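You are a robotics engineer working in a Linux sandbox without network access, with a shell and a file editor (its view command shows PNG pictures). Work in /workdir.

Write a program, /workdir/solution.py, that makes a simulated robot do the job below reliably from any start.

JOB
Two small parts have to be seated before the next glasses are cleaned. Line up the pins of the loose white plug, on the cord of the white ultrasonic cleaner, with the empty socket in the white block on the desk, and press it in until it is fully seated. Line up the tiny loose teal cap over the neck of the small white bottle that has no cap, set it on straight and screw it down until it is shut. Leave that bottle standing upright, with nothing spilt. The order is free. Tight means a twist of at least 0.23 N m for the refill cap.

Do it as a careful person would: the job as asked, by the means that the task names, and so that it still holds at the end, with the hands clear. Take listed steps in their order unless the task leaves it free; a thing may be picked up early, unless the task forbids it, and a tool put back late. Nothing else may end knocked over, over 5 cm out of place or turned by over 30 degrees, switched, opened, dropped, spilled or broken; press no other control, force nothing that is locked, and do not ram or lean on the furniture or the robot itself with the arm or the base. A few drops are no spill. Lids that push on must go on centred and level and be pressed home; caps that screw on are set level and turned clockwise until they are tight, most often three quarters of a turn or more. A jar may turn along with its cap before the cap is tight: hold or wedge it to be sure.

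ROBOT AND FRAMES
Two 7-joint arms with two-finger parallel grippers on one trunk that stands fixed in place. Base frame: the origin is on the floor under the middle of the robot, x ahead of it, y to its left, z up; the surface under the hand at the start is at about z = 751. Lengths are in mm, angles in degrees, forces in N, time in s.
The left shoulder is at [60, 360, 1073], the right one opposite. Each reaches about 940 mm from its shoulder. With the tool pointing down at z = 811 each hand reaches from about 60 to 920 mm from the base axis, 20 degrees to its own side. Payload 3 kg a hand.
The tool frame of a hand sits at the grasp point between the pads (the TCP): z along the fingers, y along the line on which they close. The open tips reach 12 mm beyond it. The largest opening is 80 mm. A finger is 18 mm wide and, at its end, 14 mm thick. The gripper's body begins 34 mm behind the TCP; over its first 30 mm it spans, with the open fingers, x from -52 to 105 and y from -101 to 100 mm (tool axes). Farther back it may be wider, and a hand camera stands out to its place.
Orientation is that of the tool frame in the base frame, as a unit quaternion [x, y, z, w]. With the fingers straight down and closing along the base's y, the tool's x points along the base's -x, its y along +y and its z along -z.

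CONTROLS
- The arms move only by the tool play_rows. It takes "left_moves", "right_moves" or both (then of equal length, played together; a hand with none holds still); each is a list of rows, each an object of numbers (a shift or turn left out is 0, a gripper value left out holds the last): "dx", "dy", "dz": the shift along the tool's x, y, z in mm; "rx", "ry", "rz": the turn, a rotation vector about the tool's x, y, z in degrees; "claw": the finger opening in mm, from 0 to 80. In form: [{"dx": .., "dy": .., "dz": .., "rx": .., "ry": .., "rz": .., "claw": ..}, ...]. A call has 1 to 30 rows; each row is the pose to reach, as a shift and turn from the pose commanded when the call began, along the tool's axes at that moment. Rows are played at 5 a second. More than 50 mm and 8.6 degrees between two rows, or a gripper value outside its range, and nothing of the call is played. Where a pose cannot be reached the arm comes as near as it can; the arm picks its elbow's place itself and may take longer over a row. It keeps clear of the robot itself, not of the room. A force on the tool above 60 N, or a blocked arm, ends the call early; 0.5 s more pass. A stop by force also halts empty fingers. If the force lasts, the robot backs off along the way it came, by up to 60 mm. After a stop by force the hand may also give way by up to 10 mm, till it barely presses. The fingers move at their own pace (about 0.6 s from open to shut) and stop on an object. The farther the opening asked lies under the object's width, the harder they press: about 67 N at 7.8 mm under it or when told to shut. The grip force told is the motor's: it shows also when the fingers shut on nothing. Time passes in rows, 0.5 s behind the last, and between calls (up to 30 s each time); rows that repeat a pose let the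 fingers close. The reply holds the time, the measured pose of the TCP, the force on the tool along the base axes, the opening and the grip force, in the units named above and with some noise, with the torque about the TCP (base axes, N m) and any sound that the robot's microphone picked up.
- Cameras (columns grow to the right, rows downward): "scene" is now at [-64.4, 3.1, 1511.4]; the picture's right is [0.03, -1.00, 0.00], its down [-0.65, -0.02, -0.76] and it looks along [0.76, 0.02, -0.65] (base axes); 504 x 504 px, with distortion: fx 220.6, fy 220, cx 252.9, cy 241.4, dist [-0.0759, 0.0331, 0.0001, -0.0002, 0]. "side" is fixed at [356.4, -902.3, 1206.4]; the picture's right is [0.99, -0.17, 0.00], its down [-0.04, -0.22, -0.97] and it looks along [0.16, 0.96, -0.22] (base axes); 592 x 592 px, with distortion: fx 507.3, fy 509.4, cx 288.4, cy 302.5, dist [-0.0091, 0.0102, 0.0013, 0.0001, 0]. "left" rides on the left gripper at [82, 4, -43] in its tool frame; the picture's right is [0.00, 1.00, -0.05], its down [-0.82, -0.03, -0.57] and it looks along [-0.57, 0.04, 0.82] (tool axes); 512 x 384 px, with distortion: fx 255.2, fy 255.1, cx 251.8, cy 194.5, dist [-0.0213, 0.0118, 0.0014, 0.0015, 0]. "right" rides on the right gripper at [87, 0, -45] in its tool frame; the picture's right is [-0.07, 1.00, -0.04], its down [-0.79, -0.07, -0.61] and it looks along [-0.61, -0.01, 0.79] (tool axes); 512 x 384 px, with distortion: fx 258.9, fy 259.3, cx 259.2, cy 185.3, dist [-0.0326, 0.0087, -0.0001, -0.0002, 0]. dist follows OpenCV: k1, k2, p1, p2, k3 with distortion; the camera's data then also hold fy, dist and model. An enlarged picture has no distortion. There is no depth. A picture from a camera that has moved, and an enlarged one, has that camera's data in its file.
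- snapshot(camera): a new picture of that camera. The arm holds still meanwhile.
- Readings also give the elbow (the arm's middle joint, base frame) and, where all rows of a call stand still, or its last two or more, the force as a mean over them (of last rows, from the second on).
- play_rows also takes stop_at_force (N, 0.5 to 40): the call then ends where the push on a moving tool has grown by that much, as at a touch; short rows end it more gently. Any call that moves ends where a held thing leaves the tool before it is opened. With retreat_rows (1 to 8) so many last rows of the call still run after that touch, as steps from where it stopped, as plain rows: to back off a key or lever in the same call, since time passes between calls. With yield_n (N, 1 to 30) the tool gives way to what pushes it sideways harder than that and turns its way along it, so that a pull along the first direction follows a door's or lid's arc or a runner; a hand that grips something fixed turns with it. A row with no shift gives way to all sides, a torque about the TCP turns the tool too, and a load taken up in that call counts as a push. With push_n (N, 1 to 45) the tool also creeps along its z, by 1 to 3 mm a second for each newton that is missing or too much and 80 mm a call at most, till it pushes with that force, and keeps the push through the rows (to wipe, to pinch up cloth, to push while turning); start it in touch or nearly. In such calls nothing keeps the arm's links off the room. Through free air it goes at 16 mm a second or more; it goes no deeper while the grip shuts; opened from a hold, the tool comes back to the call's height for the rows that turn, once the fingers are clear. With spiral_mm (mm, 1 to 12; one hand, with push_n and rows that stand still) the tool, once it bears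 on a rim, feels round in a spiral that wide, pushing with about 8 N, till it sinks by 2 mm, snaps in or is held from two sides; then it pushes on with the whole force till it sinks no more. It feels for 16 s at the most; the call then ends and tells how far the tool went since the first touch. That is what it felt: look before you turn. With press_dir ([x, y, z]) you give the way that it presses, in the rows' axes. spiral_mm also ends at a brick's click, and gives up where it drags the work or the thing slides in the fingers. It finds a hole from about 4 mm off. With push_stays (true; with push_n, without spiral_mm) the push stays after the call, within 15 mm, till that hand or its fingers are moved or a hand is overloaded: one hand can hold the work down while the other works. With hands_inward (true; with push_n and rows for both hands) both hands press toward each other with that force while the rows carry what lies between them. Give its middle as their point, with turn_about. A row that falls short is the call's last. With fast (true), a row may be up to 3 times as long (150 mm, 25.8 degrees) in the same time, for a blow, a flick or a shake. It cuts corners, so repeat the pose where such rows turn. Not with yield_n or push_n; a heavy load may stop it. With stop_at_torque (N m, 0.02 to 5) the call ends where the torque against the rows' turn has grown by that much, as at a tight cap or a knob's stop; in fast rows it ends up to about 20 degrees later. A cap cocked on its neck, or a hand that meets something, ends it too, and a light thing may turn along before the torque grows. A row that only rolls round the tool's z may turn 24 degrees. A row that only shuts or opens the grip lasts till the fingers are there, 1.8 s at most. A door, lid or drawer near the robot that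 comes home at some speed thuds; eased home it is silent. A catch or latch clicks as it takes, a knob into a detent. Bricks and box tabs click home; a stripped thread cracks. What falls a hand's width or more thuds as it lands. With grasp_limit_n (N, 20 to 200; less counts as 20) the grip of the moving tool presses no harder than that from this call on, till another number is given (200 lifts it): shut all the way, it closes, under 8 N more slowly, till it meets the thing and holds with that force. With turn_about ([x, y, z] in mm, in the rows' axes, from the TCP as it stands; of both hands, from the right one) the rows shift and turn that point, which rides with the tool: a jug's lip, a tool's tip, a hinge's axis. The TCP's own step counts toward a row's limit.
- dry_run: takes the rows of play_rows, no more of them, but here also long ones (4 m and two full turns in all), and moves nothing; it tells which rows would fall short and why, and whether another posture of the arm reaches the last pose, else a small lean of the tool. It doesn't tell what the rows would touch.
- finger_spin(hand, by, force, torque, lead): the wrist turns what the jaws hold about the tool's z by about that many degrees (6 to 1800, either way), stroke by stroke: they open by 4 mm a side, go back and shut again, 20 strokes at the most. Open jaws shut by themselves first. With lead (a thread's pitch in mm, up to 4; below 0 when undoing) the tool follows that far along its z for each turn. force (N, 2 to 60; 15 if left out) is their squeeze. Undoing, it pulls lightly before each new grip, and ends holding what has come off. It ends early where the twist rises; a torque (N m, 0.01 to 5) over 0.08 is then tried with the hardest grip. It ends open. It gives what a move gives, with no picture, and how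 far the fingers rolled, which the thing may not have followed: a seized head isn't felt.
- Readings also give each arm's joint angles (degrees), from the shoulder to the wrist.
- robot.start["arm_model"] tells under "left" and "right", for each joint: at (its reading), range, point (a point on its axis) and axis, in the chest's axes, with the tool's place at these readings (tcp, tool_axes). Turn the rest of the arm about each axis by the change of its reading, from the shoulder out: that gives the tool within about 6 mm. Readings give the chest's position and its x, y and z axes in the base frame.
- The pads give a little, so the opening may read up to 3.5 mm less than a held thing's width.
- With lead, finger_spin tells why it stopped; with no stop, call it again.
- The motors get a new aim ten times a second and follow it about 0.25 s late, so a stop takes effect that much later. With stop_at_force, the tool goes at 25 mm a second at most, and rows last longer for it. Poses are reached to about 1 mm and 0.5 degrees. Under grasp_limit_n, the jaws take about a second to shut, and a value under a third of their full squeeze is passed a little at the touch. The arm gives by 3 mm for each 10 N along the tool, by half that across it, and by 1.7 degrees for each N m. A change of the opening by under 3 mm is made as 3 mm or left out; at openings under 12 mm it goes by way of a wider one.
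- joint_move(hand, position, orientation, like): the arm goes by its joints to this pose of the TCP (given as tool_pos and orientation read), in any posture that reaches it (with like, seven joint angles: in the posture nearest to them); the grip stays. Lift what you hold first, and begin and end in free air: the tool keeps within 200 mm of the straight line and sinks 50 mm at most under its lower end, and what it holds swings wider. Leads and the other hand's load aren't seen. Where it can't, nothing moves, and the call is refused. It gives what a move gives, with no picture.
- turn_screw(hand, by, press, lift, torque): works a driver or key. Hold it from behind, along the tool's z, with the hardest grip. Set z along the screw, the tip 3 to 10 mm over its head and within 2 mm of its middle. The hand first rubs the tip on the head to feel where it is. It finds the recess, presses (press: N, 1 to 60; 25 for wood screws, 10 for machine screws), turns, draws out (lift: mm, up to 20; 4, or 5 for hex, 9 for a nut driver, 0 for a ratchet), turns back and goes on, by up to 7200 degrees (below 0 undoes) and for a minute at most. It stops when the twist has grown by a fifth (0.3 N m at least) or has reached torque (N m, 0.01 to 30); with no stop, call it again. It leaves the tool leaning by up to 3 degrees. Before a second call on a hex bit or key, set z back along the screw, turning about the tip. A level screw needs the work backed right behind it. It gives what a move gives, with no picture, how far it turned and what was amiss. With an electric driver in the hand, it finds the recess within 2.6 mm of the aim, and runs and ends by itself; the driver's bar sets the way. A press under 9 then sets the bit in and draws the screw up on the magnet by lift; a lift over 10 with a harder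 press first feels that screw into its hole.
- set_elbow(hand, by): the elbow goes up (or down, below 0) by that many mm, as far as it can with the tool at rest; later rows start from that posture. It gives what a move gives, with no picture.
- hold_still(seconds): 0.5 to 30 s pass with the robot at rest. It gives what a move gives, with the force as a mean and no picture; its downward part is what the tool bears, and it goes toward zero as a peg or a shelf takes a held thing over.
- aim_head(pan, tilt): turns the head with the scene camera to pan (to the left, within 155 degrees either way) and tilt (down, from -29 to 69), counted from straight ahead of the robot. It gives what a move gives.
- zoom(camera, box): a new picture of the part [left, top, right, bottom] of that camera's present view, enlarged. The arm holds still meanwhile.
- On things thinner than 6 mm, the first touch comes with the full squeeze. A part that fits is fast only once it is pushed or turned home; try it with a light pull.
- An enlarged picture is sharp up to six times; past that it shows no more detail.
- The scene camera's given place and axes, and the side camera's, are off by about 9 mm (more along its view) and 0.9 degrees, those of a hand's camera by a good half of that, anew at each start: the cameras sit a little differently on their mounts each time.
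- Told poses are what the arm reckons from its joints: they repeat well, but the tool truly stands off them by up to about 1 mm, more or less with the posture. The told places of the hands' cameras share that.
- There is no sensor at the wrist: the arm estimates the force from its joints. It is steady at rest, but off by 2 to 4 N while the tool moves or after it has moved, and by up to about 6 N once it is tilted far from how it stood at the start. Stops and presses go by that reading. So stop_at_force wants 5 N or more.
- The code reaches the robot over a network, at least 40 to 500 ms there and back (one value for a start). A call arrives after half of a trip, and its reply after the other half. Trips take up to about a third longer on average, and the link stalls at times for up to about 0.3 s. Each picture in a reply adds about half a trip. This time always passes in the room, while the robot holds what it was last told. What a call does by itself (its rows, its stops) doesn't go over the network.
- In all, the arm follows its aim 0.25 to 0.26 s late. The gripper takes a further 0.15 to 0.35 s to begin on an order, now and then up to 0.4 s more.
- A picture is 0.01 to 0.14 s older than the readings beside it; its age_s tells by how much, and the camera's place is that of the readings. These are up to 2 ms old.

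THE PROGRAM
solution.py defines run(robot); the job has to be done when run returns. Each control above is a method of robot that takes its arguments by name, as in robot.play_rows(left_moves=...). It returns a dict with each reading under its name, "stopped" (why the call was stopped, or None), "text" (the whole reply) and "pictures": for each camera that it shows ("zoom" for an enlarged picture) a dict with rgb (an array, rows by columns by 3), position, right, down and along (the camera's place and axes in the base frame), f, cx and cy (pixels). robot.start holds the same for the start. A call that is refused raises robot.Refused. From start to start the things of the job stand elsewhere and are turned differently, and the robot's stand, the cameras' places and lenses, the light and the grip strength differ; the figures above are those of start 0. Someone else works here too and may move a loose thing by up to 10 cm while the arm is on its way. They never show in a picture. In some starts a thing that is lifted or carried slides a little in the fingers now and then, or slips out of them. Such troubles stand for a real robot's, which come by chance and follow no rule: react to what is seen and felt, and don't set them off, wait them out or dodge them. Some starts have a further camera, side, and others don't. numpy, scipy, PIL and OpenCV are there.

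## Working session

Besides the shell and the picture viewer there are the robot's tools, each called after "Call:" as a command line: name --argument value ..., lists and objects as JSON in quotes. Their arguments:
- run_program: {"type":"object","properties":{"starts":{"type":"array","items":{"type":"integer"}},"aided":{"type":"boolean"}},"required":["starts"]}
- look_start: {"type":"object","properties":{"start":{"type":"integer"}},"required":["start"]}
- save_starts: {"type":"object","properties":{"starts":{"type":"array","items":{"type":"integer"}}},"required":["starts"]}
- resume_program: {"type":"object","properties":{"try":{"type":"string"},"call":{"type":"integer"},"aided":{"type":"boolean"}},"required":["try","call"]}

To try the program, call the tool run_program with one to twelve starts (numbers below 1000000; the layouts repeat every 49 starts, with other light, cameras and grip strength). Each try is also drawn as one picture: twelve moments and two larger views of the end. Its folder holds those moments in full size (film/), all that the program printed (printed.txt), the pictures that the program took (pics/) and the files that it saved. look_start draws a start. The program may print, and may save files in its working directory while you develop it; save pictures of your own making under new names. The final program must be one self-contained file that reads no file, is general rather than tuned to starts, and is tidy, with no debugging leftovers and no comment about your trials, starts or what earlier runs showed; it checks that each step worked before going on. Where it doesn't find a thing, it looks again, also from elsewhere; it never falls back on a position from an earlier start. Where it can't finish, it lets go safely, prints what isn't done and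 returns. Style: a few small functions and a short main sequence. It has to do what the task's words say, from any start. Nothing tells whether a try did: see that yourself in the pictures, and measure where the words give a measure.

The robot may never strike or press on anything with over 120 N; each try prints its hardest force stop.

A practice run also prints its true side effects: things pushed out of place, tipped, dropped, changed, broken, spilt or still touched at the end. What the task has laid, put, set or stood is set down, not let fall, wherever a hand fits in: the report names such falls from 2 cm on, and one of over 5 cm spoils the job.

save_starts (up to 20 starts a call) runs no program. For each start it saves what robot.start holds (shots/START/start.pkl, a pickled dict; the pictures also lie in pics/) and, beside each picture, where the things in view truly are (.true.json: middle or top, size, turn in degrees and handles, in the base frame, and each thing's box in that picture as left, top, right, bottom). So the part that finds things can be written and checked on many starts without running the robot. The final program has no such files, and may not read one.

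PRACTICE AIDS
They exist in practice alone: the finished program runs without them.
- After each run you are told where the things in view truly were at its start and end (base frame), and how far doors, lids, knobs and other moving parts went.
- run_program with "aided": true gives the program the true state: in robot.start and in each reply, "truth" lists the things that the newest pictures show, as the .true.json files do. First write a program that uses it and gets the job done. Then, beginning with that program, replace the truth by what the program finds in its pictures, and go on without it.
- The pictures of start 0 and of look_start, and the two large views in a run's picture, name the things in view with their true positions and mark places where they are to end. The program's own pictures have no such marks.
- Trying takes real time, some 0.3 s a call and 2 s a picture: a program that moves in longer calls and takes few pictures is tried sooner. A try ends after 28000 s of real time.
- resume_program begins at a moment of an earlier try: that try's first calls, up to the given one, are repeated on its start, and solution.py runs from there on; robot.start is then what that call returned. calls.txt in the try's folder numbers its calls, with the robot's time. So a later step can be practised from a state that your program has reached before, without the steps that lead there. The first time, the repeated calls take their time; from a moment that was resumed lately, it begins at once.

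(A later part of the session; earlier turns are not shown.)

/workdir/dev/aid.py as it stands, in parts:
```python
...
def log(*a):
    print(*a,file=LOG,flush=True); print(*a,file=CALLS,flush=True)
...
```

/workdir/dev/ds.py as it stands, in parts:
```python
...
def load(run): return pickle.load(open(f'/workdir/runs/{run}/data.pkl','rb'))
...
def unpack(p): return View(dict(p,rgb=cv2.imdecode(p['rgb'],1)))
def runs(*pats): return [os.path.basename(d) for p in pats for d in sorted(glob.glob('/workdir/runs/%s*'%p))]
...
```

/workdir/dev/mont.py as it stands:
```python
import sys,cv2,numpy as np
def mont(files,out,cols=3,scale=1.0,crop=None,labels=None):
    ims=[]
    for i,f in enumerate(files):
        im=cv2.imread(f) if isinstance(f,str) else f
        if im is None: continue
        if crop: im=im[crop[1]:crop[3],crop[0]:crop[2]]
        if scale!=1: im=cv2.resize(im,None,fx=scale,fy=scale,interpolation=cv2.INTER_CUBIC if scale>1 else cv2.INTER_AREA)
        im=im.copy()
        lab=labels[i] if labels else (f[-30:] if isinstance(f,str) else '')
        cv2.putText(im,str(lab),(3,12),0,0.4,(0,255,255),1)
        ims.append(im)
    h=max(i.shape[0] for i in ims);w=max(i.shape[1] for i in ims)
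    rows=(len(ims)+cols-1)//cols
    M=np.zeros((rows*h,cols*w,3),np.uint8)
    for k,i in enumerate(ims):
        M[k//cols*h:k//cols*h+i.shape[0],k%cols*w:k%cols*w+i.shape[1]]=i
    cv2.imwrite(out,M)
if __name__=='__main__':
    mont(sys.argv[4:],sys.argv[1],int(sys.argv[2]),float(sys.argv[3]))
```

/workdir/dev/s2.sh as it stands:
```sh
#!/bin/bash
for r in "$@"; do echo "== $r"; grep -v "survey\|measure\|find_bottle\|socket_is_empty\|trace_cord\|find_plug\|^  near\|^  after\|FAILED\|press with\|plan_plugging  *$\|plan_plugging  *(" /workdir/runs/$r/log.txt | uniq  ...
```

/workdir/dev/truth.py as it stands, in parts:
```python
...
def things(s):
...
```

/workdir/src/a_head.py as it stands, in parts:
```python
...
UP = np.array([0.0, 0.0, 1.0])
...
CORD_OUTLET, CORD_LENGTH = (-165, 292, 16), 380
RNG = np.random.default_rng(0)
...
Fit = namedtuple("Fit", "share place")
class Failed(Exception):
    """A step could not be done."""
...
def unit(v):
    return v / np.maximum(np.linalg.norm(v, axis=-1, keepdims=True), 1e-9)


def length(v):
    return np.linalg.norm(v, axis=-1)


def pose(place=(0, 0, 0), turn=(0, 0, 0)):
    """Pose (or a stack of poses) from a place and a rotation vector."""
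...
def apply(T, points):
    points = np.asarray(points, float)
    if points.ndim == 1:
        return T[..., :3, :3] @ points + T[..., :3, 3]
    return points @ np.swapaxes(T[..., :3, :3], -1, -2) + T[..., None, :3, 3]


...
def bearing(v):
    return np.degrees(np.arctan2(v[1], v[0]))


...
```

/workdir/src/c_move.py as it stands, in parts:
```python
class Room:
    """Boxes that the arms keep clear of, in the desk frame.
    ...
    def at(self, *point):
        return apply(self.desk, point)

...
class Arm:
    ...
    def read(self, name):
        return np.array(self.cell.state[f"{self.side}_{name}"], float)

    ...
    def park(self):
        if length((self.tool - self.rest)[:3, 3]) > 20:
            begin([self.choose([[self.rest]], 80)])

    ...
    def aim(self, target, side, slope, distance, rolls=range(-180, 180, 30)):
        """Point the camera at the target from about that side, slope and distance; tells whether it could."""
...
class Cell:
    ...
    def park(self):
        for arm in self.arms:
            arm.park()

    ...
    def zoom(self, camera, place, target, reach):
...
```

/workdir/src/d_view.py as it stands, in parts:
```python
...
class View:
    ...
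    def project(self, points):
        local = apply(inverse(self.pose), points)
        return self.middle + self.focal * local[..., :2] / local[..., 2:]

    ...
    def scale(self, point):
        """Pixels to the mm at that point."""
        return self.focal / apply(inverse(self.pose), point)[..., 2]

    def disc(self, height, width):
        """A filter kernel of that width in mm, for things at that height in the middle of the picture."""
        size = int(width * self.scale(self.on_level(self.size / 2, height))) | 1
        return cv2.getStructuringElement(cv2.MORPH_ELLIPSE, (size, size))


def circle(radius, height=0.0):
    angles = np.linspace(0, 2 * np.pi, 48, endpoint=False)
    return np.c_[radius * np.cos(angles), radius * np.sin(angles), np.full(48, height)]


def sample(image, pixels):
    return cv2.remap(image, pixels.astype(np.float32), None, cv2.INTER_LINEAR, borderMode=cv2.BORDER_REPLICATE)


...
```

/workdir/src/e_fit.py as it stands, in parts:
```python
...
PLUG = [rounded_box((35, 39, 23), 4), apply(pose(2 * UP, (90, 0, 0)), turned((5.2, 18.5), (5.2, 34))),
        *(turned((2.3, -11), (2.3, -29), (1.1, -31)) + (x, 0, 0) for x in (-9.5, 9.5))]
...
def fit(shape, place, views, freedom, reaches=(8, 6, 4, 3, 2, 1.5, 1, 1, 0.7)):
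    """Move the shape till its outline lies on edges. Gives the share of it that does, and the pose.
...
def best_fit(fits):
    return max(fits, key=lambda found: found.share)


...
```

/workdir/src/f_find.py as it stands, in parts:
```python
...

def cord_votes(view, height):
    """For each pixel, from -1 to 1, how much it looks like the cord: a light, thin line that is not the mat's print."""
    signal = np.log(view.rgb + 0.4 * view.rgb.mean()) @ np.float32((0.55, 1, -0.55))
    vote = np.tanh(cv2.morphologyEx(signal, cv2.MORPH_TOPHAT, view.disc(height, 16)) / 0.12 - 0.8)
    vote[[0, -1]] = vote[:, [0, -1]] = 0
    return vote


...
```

View /tmp/m.png

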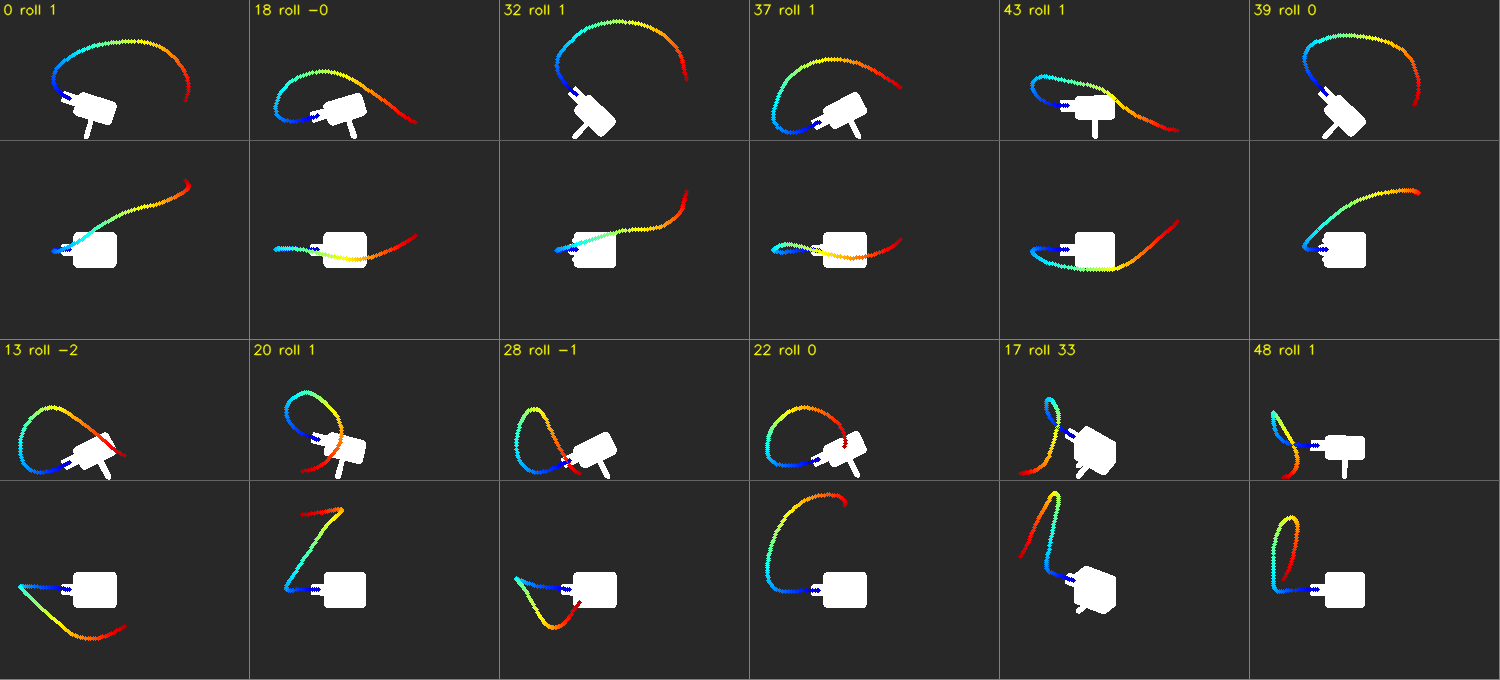

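```bash
cd /workdir && python - <<'E'
import pickle
s=pickle.load(open('shots/0/start.pkl','rb')); print(s['arm_model']['left']['range'],s['arm_model']['right']['range'])
E
dev/s2.sh 037_start28 037_start0 037_start32 037_start13; cat dev/truth.py; python -c "
import sys; sys.path.insert(0,'dev')
from truth import things
for n,t in things(0).items(): print(n,t)" | cut -c1-260
```

```text
[[-164.0, 164.0], [-99.0, 99.0], [-164.0, 164.0], [6.0, 174.0], [-164.0, 164.0], [-33.0, 179.0], [-209.0, 119.0]] [[-164.0, 164.0], [-99.0, 99.0], [-164.0, 164.0], [6.0, 174.0], [-164.0, 164.0], [-33.0, 179.0], [-209.0, 119.0]]
== 037_start28
#88 fit_plug Fit(1.12 [783.7 71.8 768.5] z[-0.16 -0.41 0.9 ] h155) 4 
#94 unwinding 297.57 off 26 score 52 
#94 plan_shifting Plan(-1.73 left [ 35. 43. -12. 98. -58. 19. -131.] [684.1 26.6 859.2] z[-0.26 -0.34 -0.91] h-127) (5s)
 confirm plug 0.98 [-0.18 -1.22 1.61] [ 0.41 1.34 -0.07]
 confirm plug 0.97 [ 0.19 -1.09 0.59] [-0.54 -2.36 -0.18]
#121 shift_plug 
#145 fit_plug Fit(1.22 [649.5 0.6 766.4] z[-0.66 0.51 0.56] h-48) 4 
#150 unwinding 140.98 off 101 score 75 
#150 plan_shifting Plan(0.12 right [ 16. 33. 14. 111. 3. 24. 72.] [609.9 18.4 834.8] z[ 0.73 -0.23 -0.64] h-17) 
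 confirm plug 0.96 [-0.15 -0.02 -0.25] [-0.09 -0.97 -0.28]
 confirm plug 0.97 [-0.13 -0.18 -0.24] [-0.83 0.76 -0.26]
TROUBLE plug_in what the hand carried slipped out or got caught
#201 fit_plug Fit(1.17 [669.5 -18.7 766. ] z[ 0.41 -0.74 0.54] h-54) 4 
#206 unwinding 146.77 off 10 score 70 
#206 plan_shifting Plan(-0.32 right [ 7. 42. 15. 95. 27. 46. 51.] [710.3 -6.3 868.1] z[-0. -0. -1.] h-17) 
 confirm plug 0.95 [-0.27 0.14 -0.59] [-0.57 -1.12 0.83]
 confirm plug 0.93 [ 0.1 0.13 -0.72] [-0.5 -0.22 1.12]
#232 shift_plug 
#258 fit_plug Fit(1.20 [731.2 -32.9 767.9] z[ 0.67 -0.18 0.72] h23) 4 
#264 unwinding 70.20 off 44 score 85 
#264 plan_plugging Plan(-0.79 right [-10. 67. 28. 69. 40. 65. 58.] [892.7 -97.4 822.7] z[ 0.83 0.04 -0.56] h-177) 
#264 unwinding 70.20 off 44 score 85 
#264 plan_shifting Plan(-0.05 right [15. 49. 7. 79. 17. 51. 86.] [713.4 -78.9 844.3] z[ 0.19 0.38 -0.91] h-116) (6s)
 confirm plug 0.93 [-0.05 -0.42 -1.1 ] [0.35 0.62 0.41]
 confirm plug 0.94 [ 0.21 -0.41 -0.99] [ 0.58 0.61 -0.38]
TROUBLE plug_in the fingers missed what they should take
#314 fit_plug Fit(1.21 [731. -33.3 768.1] z[ 0.68 -0.19 0.71] h22) 4 
#320 unwinding 71.02 off 92 score 72 
#320 plan_shifting Plan(-0.58 right [15. 57. 9. 63. 8. 66. 66.] [728.7 -82.2 845. ] z[-0.02 0.42 -0.91] h-88) 
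 confirm plug 0.94 [ 0.13 -0.46 -1.52] [0.18 1.19 0.56]
 confirm plug 0.94 [-0.02 -0.33 -0.96] [0.56 1.29 0.1 ]
#349 shift_plug 
#373 fit_plug Fit(1.10 [ 681.9 -103.3 766.7] z[0.66 0.35 0.66] h51) 4 
#378 unwinding 41.60 off 132 score 54 
#378 plan_shifting Plan(-0.30 right [12. 45. 10. 84. -0. 60. 38.] [712.4 -37.9 845. ] z[-0.03 0.42 -0.91] h-86) 
 confirm plug 0.9 [ 0.37 -0.15 -1.69] [ 1.05 0.59 -1.25]
 confirm plug 0.89 [ 0.65 -0.53 -1.6 ] [ 1.38 0.84 -1.7 ]
TROUBLE plug_in the fingers missed what they should take
#428 fit_plug Fit(1.16 [ 682.8 -104.7 766.8] z[0.63 0.41 0.66] h54) 4 
#433 unwinding 38.36 off 152 score 52 
#433 plan_shifting Plan(-0.58 right [ -0. 41. 16. 96. 22. 50. -54.] [685.4 -22.7 858.5] z[-0.27 0.32 -0.91] h-50) 
 confirm plug 0.95 [-0.12 -0.38 -0.63] [-0.69 -1.01 1.9 ]
 confirm plug 0.72 [1.14 1.81 0.07] [1.48 4.97 0.93]
#460 shift_plug 
#487 fit_plug Fit(1.24 [635.7 -17.7 770. ] z[-0.19 0.27 0.94] h37) 4 
#492 unwinding -304.22 off -50 score 77 
#492 plan_shifting Plan(1.57 right [ 55. 44. -33. 94. 41. 57. -123.] [710.3 -6.3 849.1] z[ 0. -0. -1.] h73) (5s)
 confirm plug 0.94 [ 0.5 -0.17 -0.25] [-0.46 1.1 -0.21]
 confirm plug 0.95 [ 0.45 -0.05 -0.28] [-0.9 1.03 -0.19]
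#520 shift_plug 
#545 fit_plug Fit(1.18 [663. -9.2 761.6] z[-0.16 -0.93 0.34] h-100) 4 
#550 unwinding 192.35 off 11 score 62 
#550 plan_shifting Plan(-1.57 right [ 23. 41. 8. 92. -7. 48. -46.] [607.6 -4. 835.1] z[ 0.76 0.07 -0.64] h5) 
 confirm plug 0.97 [ 0.45 0.01 -0.08] [-0.42 -1.9 -0.17]
 confirm plug 0.96 [-0.03 -0.61 0.37] [ 0.83 3.92 -1.08]
#578 shift_plug 
#602 fit_plug Fit(0.99 [678.1 -11.7 766.5] z[-0.26 0.01 0.97] h-76) 4 
#607 unwinding -190.81 off 131 score 45 
#607 plan_plugging Plan(2.08 right [ 15. 37. 18. 116. -140. 37. -37.] [893.3 -97.3 823.4] z[ 0.74 0.04 -0.67] h-177) 
 confirm plug 0.69 [ 1.36 0.98 -2.76] [ 2.38 2.99 -1.35]
 confirm plug 0.65 [ 1.92 0.26 -4.29] [-4.63 12.57 -1.4 ]
TROUBLE plug_in the fingers missed what they should take
CLEANER moved [-13. -25. 0.]
END 1036.8
== 037_start0
#78 fit_plug Fit(0.99 [599.4 -14.8 782.7] z[ 0.25 -0.12 0.96] h39) 4 
#83 unwinding -304.78 off -1 score 76 
#83 plan_shifting Plan(-1.28 left [ 61. 43. -17. 91. -26. 61. 97.] [ 587.4 -105.7 878.7] z[-0. -0. -1.] h-16) 
 confirm plug 0.91 [-0.57 0.12 0.15] [-2.32 5.12 1.1 ]
 confirm plug 0.9 [-0.36 0.64 -0.43] [-2.62 10.03 1.58]
#109 shift_plug 
#134 fit_plug Fit(0.65 [576.2 -33.9 770.8] z[-0.63 0.69 0.35] h-92) 4 
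#151 fit_plug Fit(0.35 [429.1 -49.8 795.2] z[0.89 0.09 0.45] h-77) 4 
#170 fit_plug Fit(0.42 [ 550.8 -285.1 782.9] z[-0.96 -0.08 -0.27] h-61) 4 
#196 fit_plug Fit(0.41 [ 442.3 -255.7 787.1] z[0.95 0.32 0.05] h-158) 4 
#213 fit_plug Fit(0.28 [ 552.8 -257.2 799.1] z[ 0.82 -0.41 0.39] h-162) 4 
#230 fit_plug Fit(0.29 [ 437.6 -159.9 796.4] z[-0.98 0.15 0.15] h160) 4 
#257 fit_plug Fit(0.40 [ 475.6 -285.6 783.9] z[-0.97 0. -0.26] h-150) 4 
#273 fit_plug Fit(1.11 [572.1 -34.9 772.8] z[-1. 0.03 -0. ] h43) 4 
#278 unwinding 410.77 off 161 score 80 
#278 plan_shifting Plan(-5.54 left [ 33. 29. 13. 124. -112. 39. -37.] [ 601.8 -118.6 856.6] z[ 0.42 0.08 -0.91] h-169) (6s)
 confirm plug 0.92 [-0.05 0.12 0.02] [-0.24 -0.27 -0.63]
 confirm plug 0.82 [-0.01 1.54 -0.29] [ 2.03 -0.62 -7.08]
#306 shift_plug 
#330 fit_plug Fit(1.09 [600.2 -57.5 779.2] z[-0.63 -0.5 0.6 ] h25) 4 
#335 unwinding -291.52 off 40 score 92 
#335 plan_shifting Plan(-3.57 right [ -45. 52. 60. 127. -142. 14. -69.] [ 633. -112.7 880.9] z[ 0. 0. -1.] h164) 
 confirm plug 0.92 [ 0.21 0.13 -0.32] [-0.73 2.52 -0.95]
 confirm plug 0.93 [ 0.13 0.19 -0.31] [-0.26 1.79 -0.67]
TROUBLE plug_in the fingers missed what they should take
#385 fit_plug Fit(1.07 [639.2 -51.1 770.7] z[-0.74 -0.67 -0.02] h42) 4 
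#390 unwinding -308.54 off 54 score 109 
#390 plan_shifting Plan(-2.31 left [ 36. 41. 4. 90. -18. 49. 93.] [577.8 -96.7 846.7] z[ 0.74 -0.21 -0.64] h-16) 
 confirm plug 0.96 [ 0.11 1.03 -0.52] [-0.25 0.56 -0.38]
 confirm plug 0.95 [-0.61 0.21 -0.61] [-2.4 1.15 0.18]
#418 shift_plug 
#442 fit_plug Fit(0.51 [423.8 -82. 781.1] z[0.57 0.01 0.82] h-20) 4 
#460 fit_plug Fit(1.01 [621.3 -94.6 772.9] z[-0.27 0.96 -0. ] h35) 4 
#465 unwinding 59.15 off 14 score 69 
#465 plan_shifting Plan(-0.25 right [ 27. 44. 16. 92. -49. 74. -39.] [605.6 -79.8 855. ] z[-0.24 -0.35 -0.91] h55) 
 confirm plug 0.77 [0.27 0.06 1.66] [-0.25 0.08 -1.01]
 confirm plug 0.48 [1.53 0.53 9.12] [ 1.85 1.3 -3.61]
TROUBLE plug_in the plug is no longer where it was seen
#506 fit_plug Fit(0.46 [435.9 -82.1 794.3] z[-0.56 -0.17 0.81] h8) 4 
#528 fit_plug Fit(0.39 [429.3 38.6 767.9] z[ 0.49 0.07 -0.87] h3) 4 
#546 fit_plug Fit(0.63 [ 562.3 -151.5 782.2] z[ 0.06 -0.95 0.3 ] h176) 4 
#567 fit_plug Fit(0.47 [438.2 -62.9 787.4] z[ 0.8 -0.07 0.59] h-111) 4 
#587 fit_plug Fit(0.52 [ 529.3 -196.3 781.2] z[-0.87 0.14 0.48] h-6) 4 
#604 fit_plug Fit(0.55 [ 540.9 -191.4 780. ] z[0.9 0.02 0.44] h108) 4 
#632 fit_plug Fit(0.44 [ 478.7 -305.9 775.4] z[ 0.97 -0.02 0.26] h1) 4 
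#648 fit_plug Fit(0.53 [457.7 -46.6 783.8] z[0.76 0.15 0.63] h-61) 4 
#662 fit_plug Fit(0.41 [655.3 56.7 798.3] z[-0.1 1. -0. ] h-85) 3 
TROUBLE plug_in the plug was not found
#689 fit_plug Fit(0.51 [425.7 -81.3 779.3] z[0.58 0.03 0.82] h-123) 4 
#705 fit_plug Fit(0.19 [420.3 27.4 800.7] z[0.73 0.28 0.62] h33) 4 
#723 fit_plug Fit(0.66 [ 582.7 -146.4 773.8] z[ 0.05 -1. 0.04] h93) 4 
#743 fit_plug Fit(0.43 [447.9 42. 782.8] z[0.95 0.1 0.29] h-65) 4 
#761 fit_plug Fit(0.55 [ 547.5 -185.6 791.4] z[-0.08 0.97 0.24] h58) 4 
#777 fit_plug Fit(0.65 [ 453.5 -101.8 784.5] z[0.88 0.44 0.2 ] h-79) 4 
#793 fit_plug Fit(0.37 [634.1 47.8 755.8] z[-0.01 0.64 0.77] h178) 3 
#810 fit_plug Fit(0.54 [ 450.9 -133.5 783.2] z[0.87 0.17 0.46] h-34) 4 
#833 fit_plug Fit(0.43 [ 477.5 -300.1 778.8] z[-0.97 0.01 -0.26] h174) 4 
TROUBLE plug_in the plug was not found
CLEANER moved [ -2. -12. 0.]
END 1028.0
== 037_start32
#79 fit_plug Fit(1.20 [711. -20.5 781.1] z[ 0.32 -0.62 0.71] h26) 4 
#84 unwinding -301.89 off -37 score 67 
#84 plan_shifting Plan(-7.89 right [ 5. 43. 12. 100. 75. 42. 51.] [ 769.5 -172.6 858.4] z[-0.07 -0.42 -0.91] h81) 
 confirm plug 0.93 [ 0.21 -0.6 1. ] [-1.83 -1.24 0.16]
 confirm plug 0.93 [ 0.4 -0.41 1.38] [-5.96 0.18 0.39]
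TROUBLE plug_in the fingers missed what they should take
#133 fit_plug Fit(1.09 [703.2 -15.6 781.1] z[ 0.35 -0.6 0.72] h32) 4 
#138 unwinding -307.47 off -20 score 62 
#138 plan_shifting Plan(-9.78 right [10. 43. 6. 99. 76. 48. 48.] [ 712.7 -111.8 858.4] z[-0.04 -0.42 -0.91] h85) 
 confirm plug 0.93 [ 0.79 -1.05 0.98] [-0.53 -1.48 -1.44]
 confirm plug 0.92 [ 0.45 -0.51 1.84] [-4.03 1.79 -0.66]
TROUBLE plug_in the fingers missed what they should take
#186 fit_plug Fit(1.14 [697.6 7.5 781.5] z[ 0.27 -0.65 0.71] h22) 4 
#191 unwinding -297.28 off -47 score 54 
#191 plan_shifting Plan(-4.97 right [ 41. 44. -25. 104. 102. 56. 49.] [ 761.4 -126.9 858.4] z[-0.1 -0.41 -0.91] h76) 
 confirm plug 0.92 [-0.06 -0.4 0.5 ] [-0.36 -2.36 -0.2 ]
 confirm plug 0.93 [ 0.07 -0.73 0.86] [-4.44 0.61 0.24]
TROUBLE plug_in the fingers missed what they should take
#239 fit_plug Fit(1.08 [697.9 9.6 781.6] z[ 0.27 -0.65 0.71] h20) 4 
#244 unwinding -295.99 off -38 score 47 
#244 plan_shifting Plan(-5.11 right [ -6. 45. 31. 104. 74. 27. 51.] [ 710.1 -143.3 870.7] z[ 0. -0. -1.] h76) 
 confirm plug 0.94 [ 0.15 -1.11 0.5 ] [-0.25 -1.67 -0. ]
 confirm plug 0.93 [ 0.28 -1.24 0.74] [-4.07 1.02 0.33]
TROUBLE plug_in the fingers missed what they should take
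CLEANER moved [0. 0. 0.]
END 356.9
== 037_start13
#81 fit_plug Fit(1.18 [742.7 -59. 770.2] z[-0.3 -0.34 0.89] h137) 4 
#86 unwinding 310.26 off -10 score 59 
#86 plan_plugging Plan(-1.70 right [ 37. 52. -19. 75. 20. 56. 110.] [ 878.5 -229.1 824.4] z[ 0.9 -0.05 -0.44] h-3) 
#86 unwinding 310.26 off -10 score 59 
#86 plan_shifting Plan(-2.31 right [ 44. 38. -19. 114. -2. -2. 82.] [ 706.7 -120.1 871.4] z[ 0. -0. -1.] h43) (6s)
 confirm plug 0.94 [-1.36 0.59 1.12] [ 0.18 1.01 -0.49]
 confirm plug 0.77 [-1.18 -0. 1.24] [ 0.18 -4.77 -0.85]
TROUBLE plug_in what the hand carried slipped out or got caught
#142 fit_plug Fit(1.19 [704.1 -67. 770.3] z[ 0.22 -0.39 0.9 ] h-151) 4 
#147 unwinding 237.87 off 2 score 61 
#147 plan_plugging Plan(2.65 right [ 26. 43. 1. 89. -11. 49. 95.] [ 879. -229.1 825.2] z[ 0.83 -0.04 -0.56] h-3) (6s)
 confirm plug 0.92 [-0.43 0.95 1.09] [0.9 0.06 0.04]
 confirm plug 0.94 [-0.49 0.25 1.34] [-0.37 -0.3 -0.65]
TROUBLE plug_in what the hand carried slipped out or got caught
#199 fit_plug Fit(1.20 [702.7 -71. 770.3] z[ 0.24 -0.38 0.89] h-148) 4 
#204 unwinding 234.91 off 3 score 45 
#204 plan_plugging Plan(2.91 right [ 30. 40. -2. 96. -20. 41. 86.] [ 879.6 -229.2 826. ] z[ 0.74 -0.04 -0.67] h-3) (6s)
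 confirm plug 0.94 [-0.21 0.26 0.39] [-0.44 -0.22 -0.97]
 confirm plug 0.95 [-1.03 0.77 1.37] [0.45 0.06 0.16]
 in hand 0.94 [ 0.18 -1.16 1.6 ] [ 2.95 -0.69 -0.17]
 touch 17.9 306.0 [863.7, -226.7, 827.7] F [-2.4, -0.7, -0.6] gap 36.6 ([877.0, -228.0, 820.0], -95.0, 88)
 spiral 6.2 309.5 [875.4, -227.7, 829.4] F [-2.0, -0.2, -1.3] gap 36.6 ([889.0, -229.0, 822.0], -95.0, 88)
 in 6.2 310.2 [875.4, -227.7, 829.5] F [-9.4, -1.1, 0.4] gap 36.6 ([889.0, -229.0, 822.0], -95.0, 88)
#235 insert_plug 
 touch 5.3 328.9 [854.1, -228.5, 822.3] F [-2.3, -1.6, 0.6] gap 0.0 ([890.0, -229.0, 821.0], -95.0, 90)
 press 18 2.0 331.8 [857.4, -228.1, 822.6] F [-19.2, -2.8, 4.6] gap 0.0 ([892.0, -229.0, 821.0], -95.0, 90)
 #244 play_ r 334.8 [861.3, -229.1, 822.5] F [-29.5, -4.9, 7.0] Tz 0.07 -0.22 gap 0.0 38.8 [ 41. 68. -38. 81. -147. 37. 12.] {'push_n': 30} ['heard: s
 press 30 -2.0 334.8 [861.3, -229.1, 822.5] F [-29.5, -4.9, 7.0] gap 0.0 ([896.0, -230.0, 821.0], -93.0, 90)
#247 press_plug 
CLEANER moved [0. 0. 0.]
END 351.0
import json,glob,pickle
def things(s):
    out={}
    for f in glob.glob(f'/workdir/shots/{s}/pics/*.true.json'):
        for t in json.load(open(f))['things']:
            n=t['name']
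            if n=='refill cap' and t['centre'][2]>800: n='other cap'
            if n in out and out[n]['centre']!=t['centre']: n=n+'2'
            out[n]=t
    return out
if __name__=='__main__':
    names=set()
    for s in range(60):
        T=things(s); names|=set(T)
        def f(n):
            t=T.get(n)
            if not t: return 'None'
            return '%s %s y%d t%d'%([int(x) for x in t['centre']],[int(x) for x in t['size']],t['yaw'],t['tilt'])
        print(s,'P',f('ultrasonic cleaner plug'),'S',f('socket'),'B',f('refill bottle'),'C',f('refill cap'))
    print(names)
    for s in range(60):
        T=things(s)
        print(s,'U',f('ultrasonic cleaner'),'K',f('keyboard'),'O',f('other cap'), T.get('ultrasonic cleaner cord',{}).get('top_z'))
ultrasonic cleaner plug {'name': 'ultrasonic cleaner plug', 'centre': [597.0, -12.0, 773.0], 'size': [36.0, 40.0, 43.0], 'yaw': -139.0, 'tilt': 18, 'foot_top_z': [747.0, 800.0], 'box': [82, 117, 112, 145]}
socket {'name': 'socket', 'centre': [845.0, -198.0, 831.0], 'size': [84.0, 84.0, 22.0], 'yaw': -86.0, 'tilt': 90, 'foot_top_z': [789.0, 873.0], 'box': [3, 232, 67, 266]}
refill bottle {'name': 'refill bottle', 'centre': [306.0, 183.0, 803.0], 'size': [44.0, 44.0, 104.0], 'yaw': 168.0, 'tilt': 0, 'foot_top_z': [751.0, 855.0]}
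cleaner lid {'name': 'cleaner lid', 'centre': [633.0, 183.0, 845.0], 'handles': [[583.0, 180.0, 845.0]], 'moves': 'turns', 'axis': [-0.07, 1.0, 0.0], 'pivot': [681.0, 187.0, 838.0], 'now': -0.0, 'shut_open': [0.0, 98.0], 'box': [146, 130, 261, 188]}
keyboard {'name': 'keyboard', 'centre': [834.0, 110.0, 1041.0], 'size': [421.0, 127.0, 27.0], 'yaw': -95.0, 'tilt': 0, 'foot_top_z': [1027.0, 1055.0], 'box': [-10, 310, 300, 368]}
cleaner start button {'name': 'cleaner start button', 'centre': [576.0, 119.0, 835.0], 'handles': [[576.0, 119.0, 837.0]], 'moves': 'slides', 'axis': [0.0, 0.0, -1.0], 'now': -0.0, 'shut_open': [0.0, 2.0], 'box': [157, 122, 168, 132]}
other cap {'name': 'refill cap', 'centre': [555.0, 468.0, 852.0], 'size': [26.0, 26.0, 15.0], 'yaw': -111.0, 'tilt': 0, 'foot_top_z': [845.0, 860.0], 'box': [373, 106, 393, 125]}
ultrasonic cleaner {'name': 'ultrasonic cleaner', 'centre': [622.0, 183.0, 794.0], 'size': [205.0, 125.0, 82.0], 'yaw': -86.0, 'tilt': 0, 'foot_top_z': [753.0, 835.0], 'box': [139, 102, 265, 186]}
ultrasonic cleaner cord {'name': 'ultrasonic cleaner cord', 'centre': [656.0, 1.0, 804.0], 'corners': [[709.0, -20.0, 772.0], [651.0, 81.0, 767.0], [569.0, 13.0, 819.0], [709.0, -44.0, 807.0]], 'top_z': 850.0, 'box': [84, 118, 149, 193]}
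refill cap {'name': 'refill cap', 'centre': [455.0, -96.0, 759.0], 'size': [26.0, 26.0, 15.0], 'yaw': -89.0, 'tilt': 0, 'foot_top_z': [751.0, 766.0], 'box': [6, 27, 31, 47]}
```

```bash
cd /workdir && for r in 030_start0 030_start3 030_start38 030_start4 036_start0 036_start3 036_start38 036_start4 037_start20 037_start37 037_start1 037_start33; do echo "== $r"; grep -h "unwinding\|CLEANER\|plan_plugging Plan\|TROUBLE\|failed" runs/$r/log.txt | uniq | sed 's/  */ /g; s/cleaner \[.*//' | cut -c1-110 | head -7; done; for r in 031 032 033 034 035; do echo $r; tail -n 18 runs/${r}_start3/solution.py | grep -v "^DESK\|^CORR" | cut -c1-200 | tail -n 12; done | head -70
```

```text
== 030_start0
#82 plan_plugging Plan(0.16 right [ 37. 53. -32. 91. 79. 92. 36.] [ 809.2 -201.1 836.1] z[ 0.74 0.05 -0.67] h-
failed the fingers missed what they should take
== 030_start3
#102 plan_plugging Plan(2.51 left [ 19. 27. 15. 119. -4. 27. -31.] [ 813. -128.7 831.4] z[ 0.83 0.02 -0.56] h2
== 030_start38
#109 plan_plugging Plan(2.05 left [ 23. 32. 10. 107. -7. 44. 7.] [ 745.9 -133.5 826.8] z[ 0.9 -0.04 -0.44] h-3
failed what the hand carried slipped out or got caught
== 030_start4
#87 plan_plugging Plan(-0.20 right [ 4. 50. 22. 89. 13. 23. -61.] [ 867.5 -166.1 829.7] z[ 0.53 -0.02 -0.85] h
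failed what the hand carried slipped out or got caught
== 036_start0
#81 unwinding -307.63 off -8 score 75 
failed the fingers missed what they should take
#130 unwinding 433.59 off 104 score 19 
failed the plug is no longer where it was seen
#168 unwinding 443.50 off 95 score 17 
failed no arm can get there
CLEANER moved [-50. -29. 0.]
== 036_start3
#102 unwinding 248.38 off 13 score 98 
#102 plan_plugging Plan(2.36 right [ 45. 30. -10. 111. 6. 40. 98.] [ 819.8 -128.5 831.1] z[ 0.9 0.03 -0.44] h2
failed what the hand carried slipped out or got caught
#168 unwinding 244.21 off 31 score 84 
#168 plan_plugging Plan(2.50 right [ 52. 32. -17. 108. -0. 42. 100.] [ 820.3 -128.5 831.9] z[ 0.83 0.02 -0.56]
CLEANER moved [0. 0. 0.]
== 036_start38
#109 unwinding -152.53 off 68 score 37 
#109 plan_plugging Plan(2.56 left [ 23. 32. 10. 107. -7. 44. 7.] [ 754.2 -133.7 826.5] z[ 0.9 -0.04 -0.44] h-3
CLEANER moved [0. 0. 0.]
== 036_start4
#87 unwinding -261.98 off 61 score 45 
#87 plan_plugging Plan(0.56 right [ -5. 56. 36. 84. -30. 31. -195.] [ 875.2 -166.5 828.6] z[ 0.64 -0.02 -0.77]
#87 unwinding -261.98 off 61 score 45 
failed what the hand carried slipped out or got caught
#141 unwinding -228.10 off 63 score 71 
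#141 plan_plugging Plan(2.46 right [ -0. 48. 30. 91. -27. 36. -186.] [ 874.5 -166.5 827.9] z[ 0.74 -0.03 -0.67
CLEANER moved [0. 0. 0.]
== 037_start20
#82 unwinding -253.43 off -45 score 59 
#82 plan_plugging Plan(0.99 right [ -27. 54. 31. 122. -60. -30. -185.] [ 872.2 -233.4 832.7] z[ 0.74 -0.05 -0.
CLEANER moved [0. 0. 0.]
== 037_start37
#109 unwinding 377.71 off -37 score 54 
TROUBLE plug_in the plug was not found
CLEANER moved [-59. 115. 58.]
== 037_start1
#90 unwinding 8.69 off 11 score 5 
TROUBLE plug_in the fingers missed what they should take
#143 unwinding 8.76 off -17 score -8 
#190 unwinding -113.85 off 117 score 87 
#190 plan_plugging Plan(2.19 right [ 21. 37. 2. 99. -30. 51. -75.] [ 833.6 -241.7 830.3] z[ 0.64 0.02 -0.77] h
CLEANER moved [-9. -6. 0.]
== 037_start33
#87 unwinding 24.63 off 2 score 24 
#136 unwinding 67.91 off 23 score 1 
#194 unwinding 72.87 off -33 score 38 
#251 unwinding 67.98 off 134 score 34 
#309 unwinding 69.82 off -34 score 38 
#365 unwinding 74.95 off 62 score 58 
#365 plan_plugging Plan(2.44 right [ 13. 34. 16. 107. -15. 42. -67.] [ 800.9 -144.5 823.4] z[ 0.9 -0. -0.44] h
031
PN=['ultrasonic cleaner plug']
def run(robot):
    S=pickle.load(open('/workdir/shots/3/start.pkl','rb')) if 0 else None
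    print(robot.start.keys())
    o=robot.snapshot(camera='scene'); v=View(o['pictures']['scene'])
    u=v.project(np.array([770,-40,780.]))
    robot.zoom(camera='scene',box=[int(u[0]-42),int(u[1]-42),int(u[0]+42),int(u[1]+42)])
    T=tool_pose((620,-430,900),250,-35)
    o=robot.joint_move(hand='right',position=T[:3,3].tolist(),orientation=Rotation.from_matrix(T[:3,:3]).as_quat().tolist())
    v=View(robot.snapshot(camera='right')['pictures']['right'])
    u=v.project(np.array([780,-100,790.]))
    robot.zoom(camera='right',box=[int(u[0]-80),int(u[1]-60),int(u[0]+80),int(u[1]+60)])
032
    held=pose((0,0,7),(-107.91,-107.91,32.99))
    T=tool_pose(room.at(-230,-330,130),250,-35)
    cell.do('joint_move',hand='right',position=T[:3,3].tolist(),orientation=Rotation.from_matrix(T[:3,:3]).as_quat().tolist())
    N=['ultrasonic cleaner']
    def shot(tag):
        cell.right.view((arm.tool[:3,3]*2+room.at(*CORD_OUTLET))/3,110); show(arm,tag,N)
    shot('start')
    # sleeve towards the outlet, pins forward and down
    u=unit(np.array([0.15,-1,0.45]))
    for d in (220,260,300,320,340,360,380,400):
        y=unit(np.array([0.15,-1,0.6])); z=unit(np.cross(np.cross(y,(-1,0,0.3)),y)); P=np.eye(4); P[:3,:3]=np.array([np.cross(y,z),y,z]).T; P[:3,3]=CORD_OUTLET+u*d
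        arm.move(room.desk@P@inverse(held),12); shot('d%d'%d)
033
    N=['ultrasonic cleaner']
    def shot(tag):
        cell.right.view((arm.tool[:3,3]*2+room.at(*CORD_OUTLET))/3,110); show(arm,tag,N)
    shot('start')
    u=unit(np.array([0.15,-1,0.45]))
    y=unit(np.array([0.15,-1,0.6])); z=unit(np.cross(np.cross(y,(-1,0,0.3)),y)); P=np.eye(4); P[:3,:3]=np.array([np.cross(y,z),y,z]).T
    P[:3,3]=CORD_OUTLET+u*220
    for G in between(arm.tool,room.desk@P@inverse(held),(.5,1)): arm.move(G,12); shot('a')
    P[:3,3]=CORD_OUTLET+u*320
    arm.move(room.desk@P@inverse(held),12); shot('b')
    for G in between(arm.tool,seat_of(room,50)@inverse(held),(.25,.5,.75,1)): arm.move(G,12); shot('c')
    arm.move(seat_of(room,25)@inverse(held),12); shot('d')
034
    return cell
def run(robot):
    cell=resumed(robot,DESK,CORR); room=cell.room; arm=cell.left
    held=pose((0,0,7),(-107.91,-107.91,32.99))
    T=tool_pose(room.at(-60,-380,150),280,-40)
    cell.do('joint_move',hand='right',position=T[:3,3].tolist(),orientation=Rotation.from_matrix(T[:3,:3]).as_quat().tolist())
    N=['ultrasonic cleaner']
    def shot(tag):
        cell.right.view((arm.tool[:3,3]*1.3+room.at(*CORD_OUTLET))/2.3,190); show(arm,tag,N)
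    R=seat_of(room,50)
    def go(p): arm.move(shifted(R,room.at(*p)-R[:3,3])@inverse(held),12); shot('%s %d'%(p,length(np.subtract(p,CORD_OUTLET))))
    for p in ((-195,110,190),(-200,130,260),(-200,130,290),(-200,130,320),(-150,30,220),(-61,0,80),(-36,0,80),(-180,30,250),(-200,130,350),(-200,130,370),(-200,130,390),(-200,130,410)): go(p)
035
def run(robot):
    cell=resumed(robot,DESK,CORR); room=cell.room; arm=cell.left
    T=tool_pose(room.at(-150,-200,200),280,-20)
    cell.do('joint_move',hand='right',position=T[:3,3].tolist(),orientation=Rotation.from_matrix(T[:3,:3]).as_quat().tolist())
    N=['ultrasonic cleaner']
    def shot(tag):
        cell.right.view(room.at(-190,110,40),130); show(arm,tag,N)
    G=arm.tool; cur=[0]
    def go(yaw,p):
        arm.move(shifted(swung(G,yaw*UP),room.at(*p)-G[:3,3]),12); shot('%d %s'%(yaw,p))
    z=50
    for y,p in ((75,(-240,110,z)),(145,(-200,100,z)),(145,(-170,-40,z)),(145,(-200,100,z)),(0,(-260,130,z)),(-60,(-230,110,z)),(-110,(-210,100,z)),(-170,(-200,100,z)),(-170,(-170,-40,z)),(-170,(-200,1
```

```bash
cd /workdir && python - <<'E'
s=open('src/f_find.py').read()
s=s[:s.index('def cord_votes')]+'''def whiteness(view):
    """A picture in which the plug and its cord stand out from the mat, its print and the desk."""
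    return np.log(view.rgb + 0.4 * view.rgb.mean()) @ np.float32((0.55, 1, -0.55))


def cord_votes(view, height):
    """For each pixel, from -1 to 1, how much it looks like a part of the cord."""
    vote = np.tanh(cv2.morphologyEx(whiteness(view), cv2.MORPH_TOPHAT, view.disc(height, 16)) / 0.12 - 0.8)
    vote[[0, -1]] = vote[:, [0, -1]] = 0
    return vote


def trace_cord(room, views, cords, goal, slack):
    """The cord's course from one of these beginnings to within slack of the goal, by a beam search in steps of 10 mm."""
    votes, scores = [cord_votes(view, room.desk[2, 3] + 50) for view in views], np.zeros(len(cords))
    for rest in range(CORD_LENGTH, 0, -10):
        parents = RNG.integers(len(cords), size=30000)
        last = unit(cords[parents, -1] - cords[parents, -2])
        ahead = unit(RNG.normal(last, 0.3))
        points = cords[parents, -1:] + ahead[:, None] * [[3.3], [6.7], [10]]
        tips, height = points[:, -1], points[:, -1, 2] - room.desk[2, 3]
        scores = scores[parents] - 3 * length(ahead - last) ** 2 - np.maximum(-height, height / 300)
        scores -= np.maximum(0, length(tips - goal) - rest - slack)
        for vote, view in zip(votes, views):
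            pixels = view.project(cords)
            fresh = (length(pixels[:, :-3] - pixels[:, -1:]) > 7 * view.scale(cords[:, -1:])).all(1)
            scores += np.minimum(sample(vote, view.project(points)).mean(1), fresh[parents]) * 4 / len(views)
        order = np.argsort(-scores)
        keep = order[np.sort(np.unique(tips[order] // 4 @ (1, 1e3, 1e6), return_index=True)[1])[:800]]
        cords, scores = np.concatenate([cords[parents[keep]], tips[keep, None]], 1), scores[keep]
    trace_cord.score = scores[0]  # DEBUG
    return ndimage.gaussian_filter1d(ndimage.zoom(cords[0], (3, 1), order=1), 2, axis=0, mode="nearest")


def spot_plug(room, views):
    """About where the plug is: the white lump to which the cord leads from the cleaner."""
    outlet = room.at(*CORD_OUTLET)
    end = trace_cord(room, views, RNG.normal(outlet, (10, 10, 2), (800, 1, 3)) + [(-3, 9, 0), (0, 0, 0)], outlet, np.inf)[-4]
    places = RNG.normal((*end[:2], room.desk[2, 3] + 25), (40, 40, 5), (9000, 3))
    votes = -(length(places - end) / 130) ** 2
    for view in views:
        rings = (view.project(places[:, None] + circle(radius) @ view.pose[:3, :3].T) for radius in (9, 36))
        inside, around = (np.sort(sample(whiteness(view), ring)) for ring in rings)
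        votes += np.tanh((inside[:, 16] - around[:, 32]) / 0.2) / len(views)
    return places[votes.argmax()]


def fit_plug(room, views, middle):
    """The pose of the plug that lies near that point, whichever way round."""
    def rated(guess, reaches):
        share, place = fit(PLUG, guess, views, (5, 5, 5, 10, 10, 10), (*reaches, 3, 2, 1.5, 1.2))
        lowest = apply(place, np.concatenate(PLUG))[:, 2].min() - room.desk[2, 3] - 1
        return Fit(share + place[2, 2] / 50 - max(0, abs(lowest) - 4) / 60, place)

    guesses = pose(middle, np.outer(range(0, 360, 12), UP)) @ pose(turn=RNG.normal(0, (25, 35, 0), (30, 3)))
    best = best_fit(rated(guess, (12, 9, 7, 5, 4)) for guess in guesses)
    flips = pose(turn=Rotation.create_group("O").as_rotvec(degrees=True))
    for _ in range(2):
        for changes in (flips, pose(RNG.normal(0, 2, (12, 3)), RNG.normal(0, 12, (12, 3)))):
            best = best_fit([best] + [rated(best.place @ change, (6, 4)) for change in changes])
    return best


def find_plug(cell):
    """The pose of the loose plug, and the course of its cord from there."""
    arm, room = cell.right, cell.room
    cell.park()
    middle, swing = room.at(-130, 150, 40), RNG.normal(0, 30 * cell.variety)
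    near, wide = [], [cell.view(middle, 240)]
    wide += [arm.view(middle, 220) for side in (135, 240) if arm.aim(middle, side + swing, 40, 430)]
    place = spot_plug(room, wide)
    for side, slope in ((250, 45), (190, 75), (185, 40), (125, 50)):
        if arm.aim(place, side + swing, slope, 300):
            near.append(arm.view(place, 70))
            wide.append(arm.view((2 * place + room.at(*CORD_OUTLET)) / 3, 200))
    if len(near) > 1:
        share, plug = fit_plug(room, near, spot_plug(room, wide))
        if share > 0.7:
            return plug, trace_cord(room, wide, apply(plug, [[(0, -24, 2), (0, -34, 2)]]), room.at(*CORD_OUTLET), 50)
    raise Failed("the plug was not found")


'''
open('src/f_find.py','w').write(s)
E
cat > /tmp/c.py <<'E'
exec(open('/workdir/dev/ds.py').read())
for r in runs(*sys.argv[1:]):
    D=load(r); room=Room(); room.desk=D['desk']; t=D['truth']['ultrasonic cleaner plug'][0]; t0=time.time()
    if 'cord0' in D:
        place=spot_plug(room,[unpack(v) for v in D['cord0'][0]['views']])
        print(r,'s %.0f'%trace_cord.score,(place-t['centre']).round(),end=' ')
    else: print(r,end=' ')
    if 'cord' in D:
        W=[unpack(v) for v in D['cord'][0]['views']]
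        place=spot_plug(room,W); f=[f for f in D['fit_plug'] if f['r'][0]>0.8][0]
        sh,P=fit_plug(room,[unpack(v) for v in f['views']],place)
        c=trace_cord(room, W, apply(P, [[(0, -24, 2), (0, -34, 2)]]), room.at(*CORD_OUTLET), 50)
        print((place-t['centre']).round(),'s %.0f fit %.2f'%(trace_cord.score,sh),(apply(P,-9.5*UP)-t['centre']).round(),round((bearing(P[:3,0])-t['yaw']+180)%360-180),'tilt',round(np.degrees(np.arccos(P[2,2]))-t['tilt']),(c[-1]-room.at(*CORD_OUTLET)).round(),end=' ')
    print('%.0fs'%(time.time()-t0),flush=True)
E
export OMP_NUM_THREADS=1; (python /tmp/c.py 040 > /tmp/o1 2>&1 & python /tmp/c.py 037 036 > /tmp/o2 2>&1; wait); cat /tmp/o1 /tmp/o2
```

```text
040_start17 s 120 [ 3. -6.  8.] [ 2. -4. 11.] s 121 fit 0.94 [-0.  0. -2.] 0 tilt 0 [ 2. -9.  2.] 11s
040_start18 s 126 [ -4. -11.   9.] [-6. -4.  4.] s 121 fit 0.93 [ 0. -0.  0.] 0 tilt 0 [ 6. -4. -2.] 11s
040_start22 s 116 [ 5. 13.  8.] [ 4. 12.  5.] s 114 fit 0.92 [-1.  0.  1.] 0 tilt 1 [ 0. -5.  3.] 11s
040_start27 s 125 [ 0.  5. 12.] 2s
040_start29 s 117 [10. 12. 16.] 2s
040_start39 s 113 [-1. -3. 14.] [-2.  4. 17.] s 106 fit 0.94 [-1. -0. -0.] 0 tilt 0 [-2. -7.  6.] 11s
040_start41 s 119 [ 2. -4. 18.] 2s
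040_start43 s 125 [-1.  5.  9.] [-10.  -1.  15.] s 122 fit 0.93 [ 0. -1.  1.] 0 tilt 0 [ 17.  -4. -10.] 11s
040_start44 s 106 [ 2.  6. 11.] [ 3.  5. 14.] s 96 fit 0.94 [ 0.  0. -1.] 1 tilt 0 [ 2.  0. -6.] 11s
040_start47 s 116 [8. 7. 9.] 2s
040_start48 s 129 [ 9.  5. 10.] [10.  3.  6.] s 123 fit 0.89 [ 1.  2. -1.] 1 tilt 2 [ 2. -7.  3.] 11s
040_start50 s 125 [18.  5.  3.] [15.  2.  5.] s 121 fit 0.93 [ 0. -0. -0.] 0 tilt 1 [  6.  10. -11.] 9s
037_start0 [ 9. -2. 12.] s 79 fit 0.88 [ 0. -1.  0.] 0 tilt 0 [ -1. -13.   7.] 8s
037_start1 [-4.  3. 12.] s 101 fit 0.84 [2. 0. 1.] 0 tilt 1 [ 6. -9.  5.] 8s
037_start13 [-11.  -5.   8.] s 115 fit 0.96 [-0.  0. -0.] 0 tilt -1 [ 7. -5. -3.] 7s
037_start20 [3. 8. 6.] s 130 fit 0.94 [-0. -0. -1.] 1 tilt 1 [ 9. -4. -7.] 8s
037_start28 [ -2. -12.  -2.] s 105 fit 0.95 [-1.  1. -0.] 1 tilt 1 [ 5. -6.  1.] 8s
037_start32 [-0.  2. 14.] s 100 fit 0.95 [-0. -1.  0.] 0 tilt 0 [12. -4. -9.] 8s
037_start33 [-9.  4. 10.] s 73 fit 0.85 [ 1.  1. -1.] 0 tilt -2 [ 7. -1. -7.] 6s
037_start37 [-16.   2.   5.] s 119 fit 0.94 [-1. -1. -1.] -1 tilt 0 [11. -4. -4.] 7s
036_start0 [ 9. -1. 12.] s 86 fit 0.89 [ 1. -1.  0.] 1 tilt 0 [  2. -15.   6.] 8s
036_start3 [  4. -11.   5.] s 140 fit 0.95 [ 0. -0.  1.] 0 tilt 0 [12. -2. -6.] 7s
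036_start38 [11. -2.  0.] s 118 fit 0.95 [-0.  1.  0.] 0 tilt 0 [ 5. -1. -4.] 8s
036_start4 [ 4. 15.  3.] s 122 fit 0.76 [ 2. -1. -1.] 3 tilt 5 [ 8. -7. -3.] 7s
```

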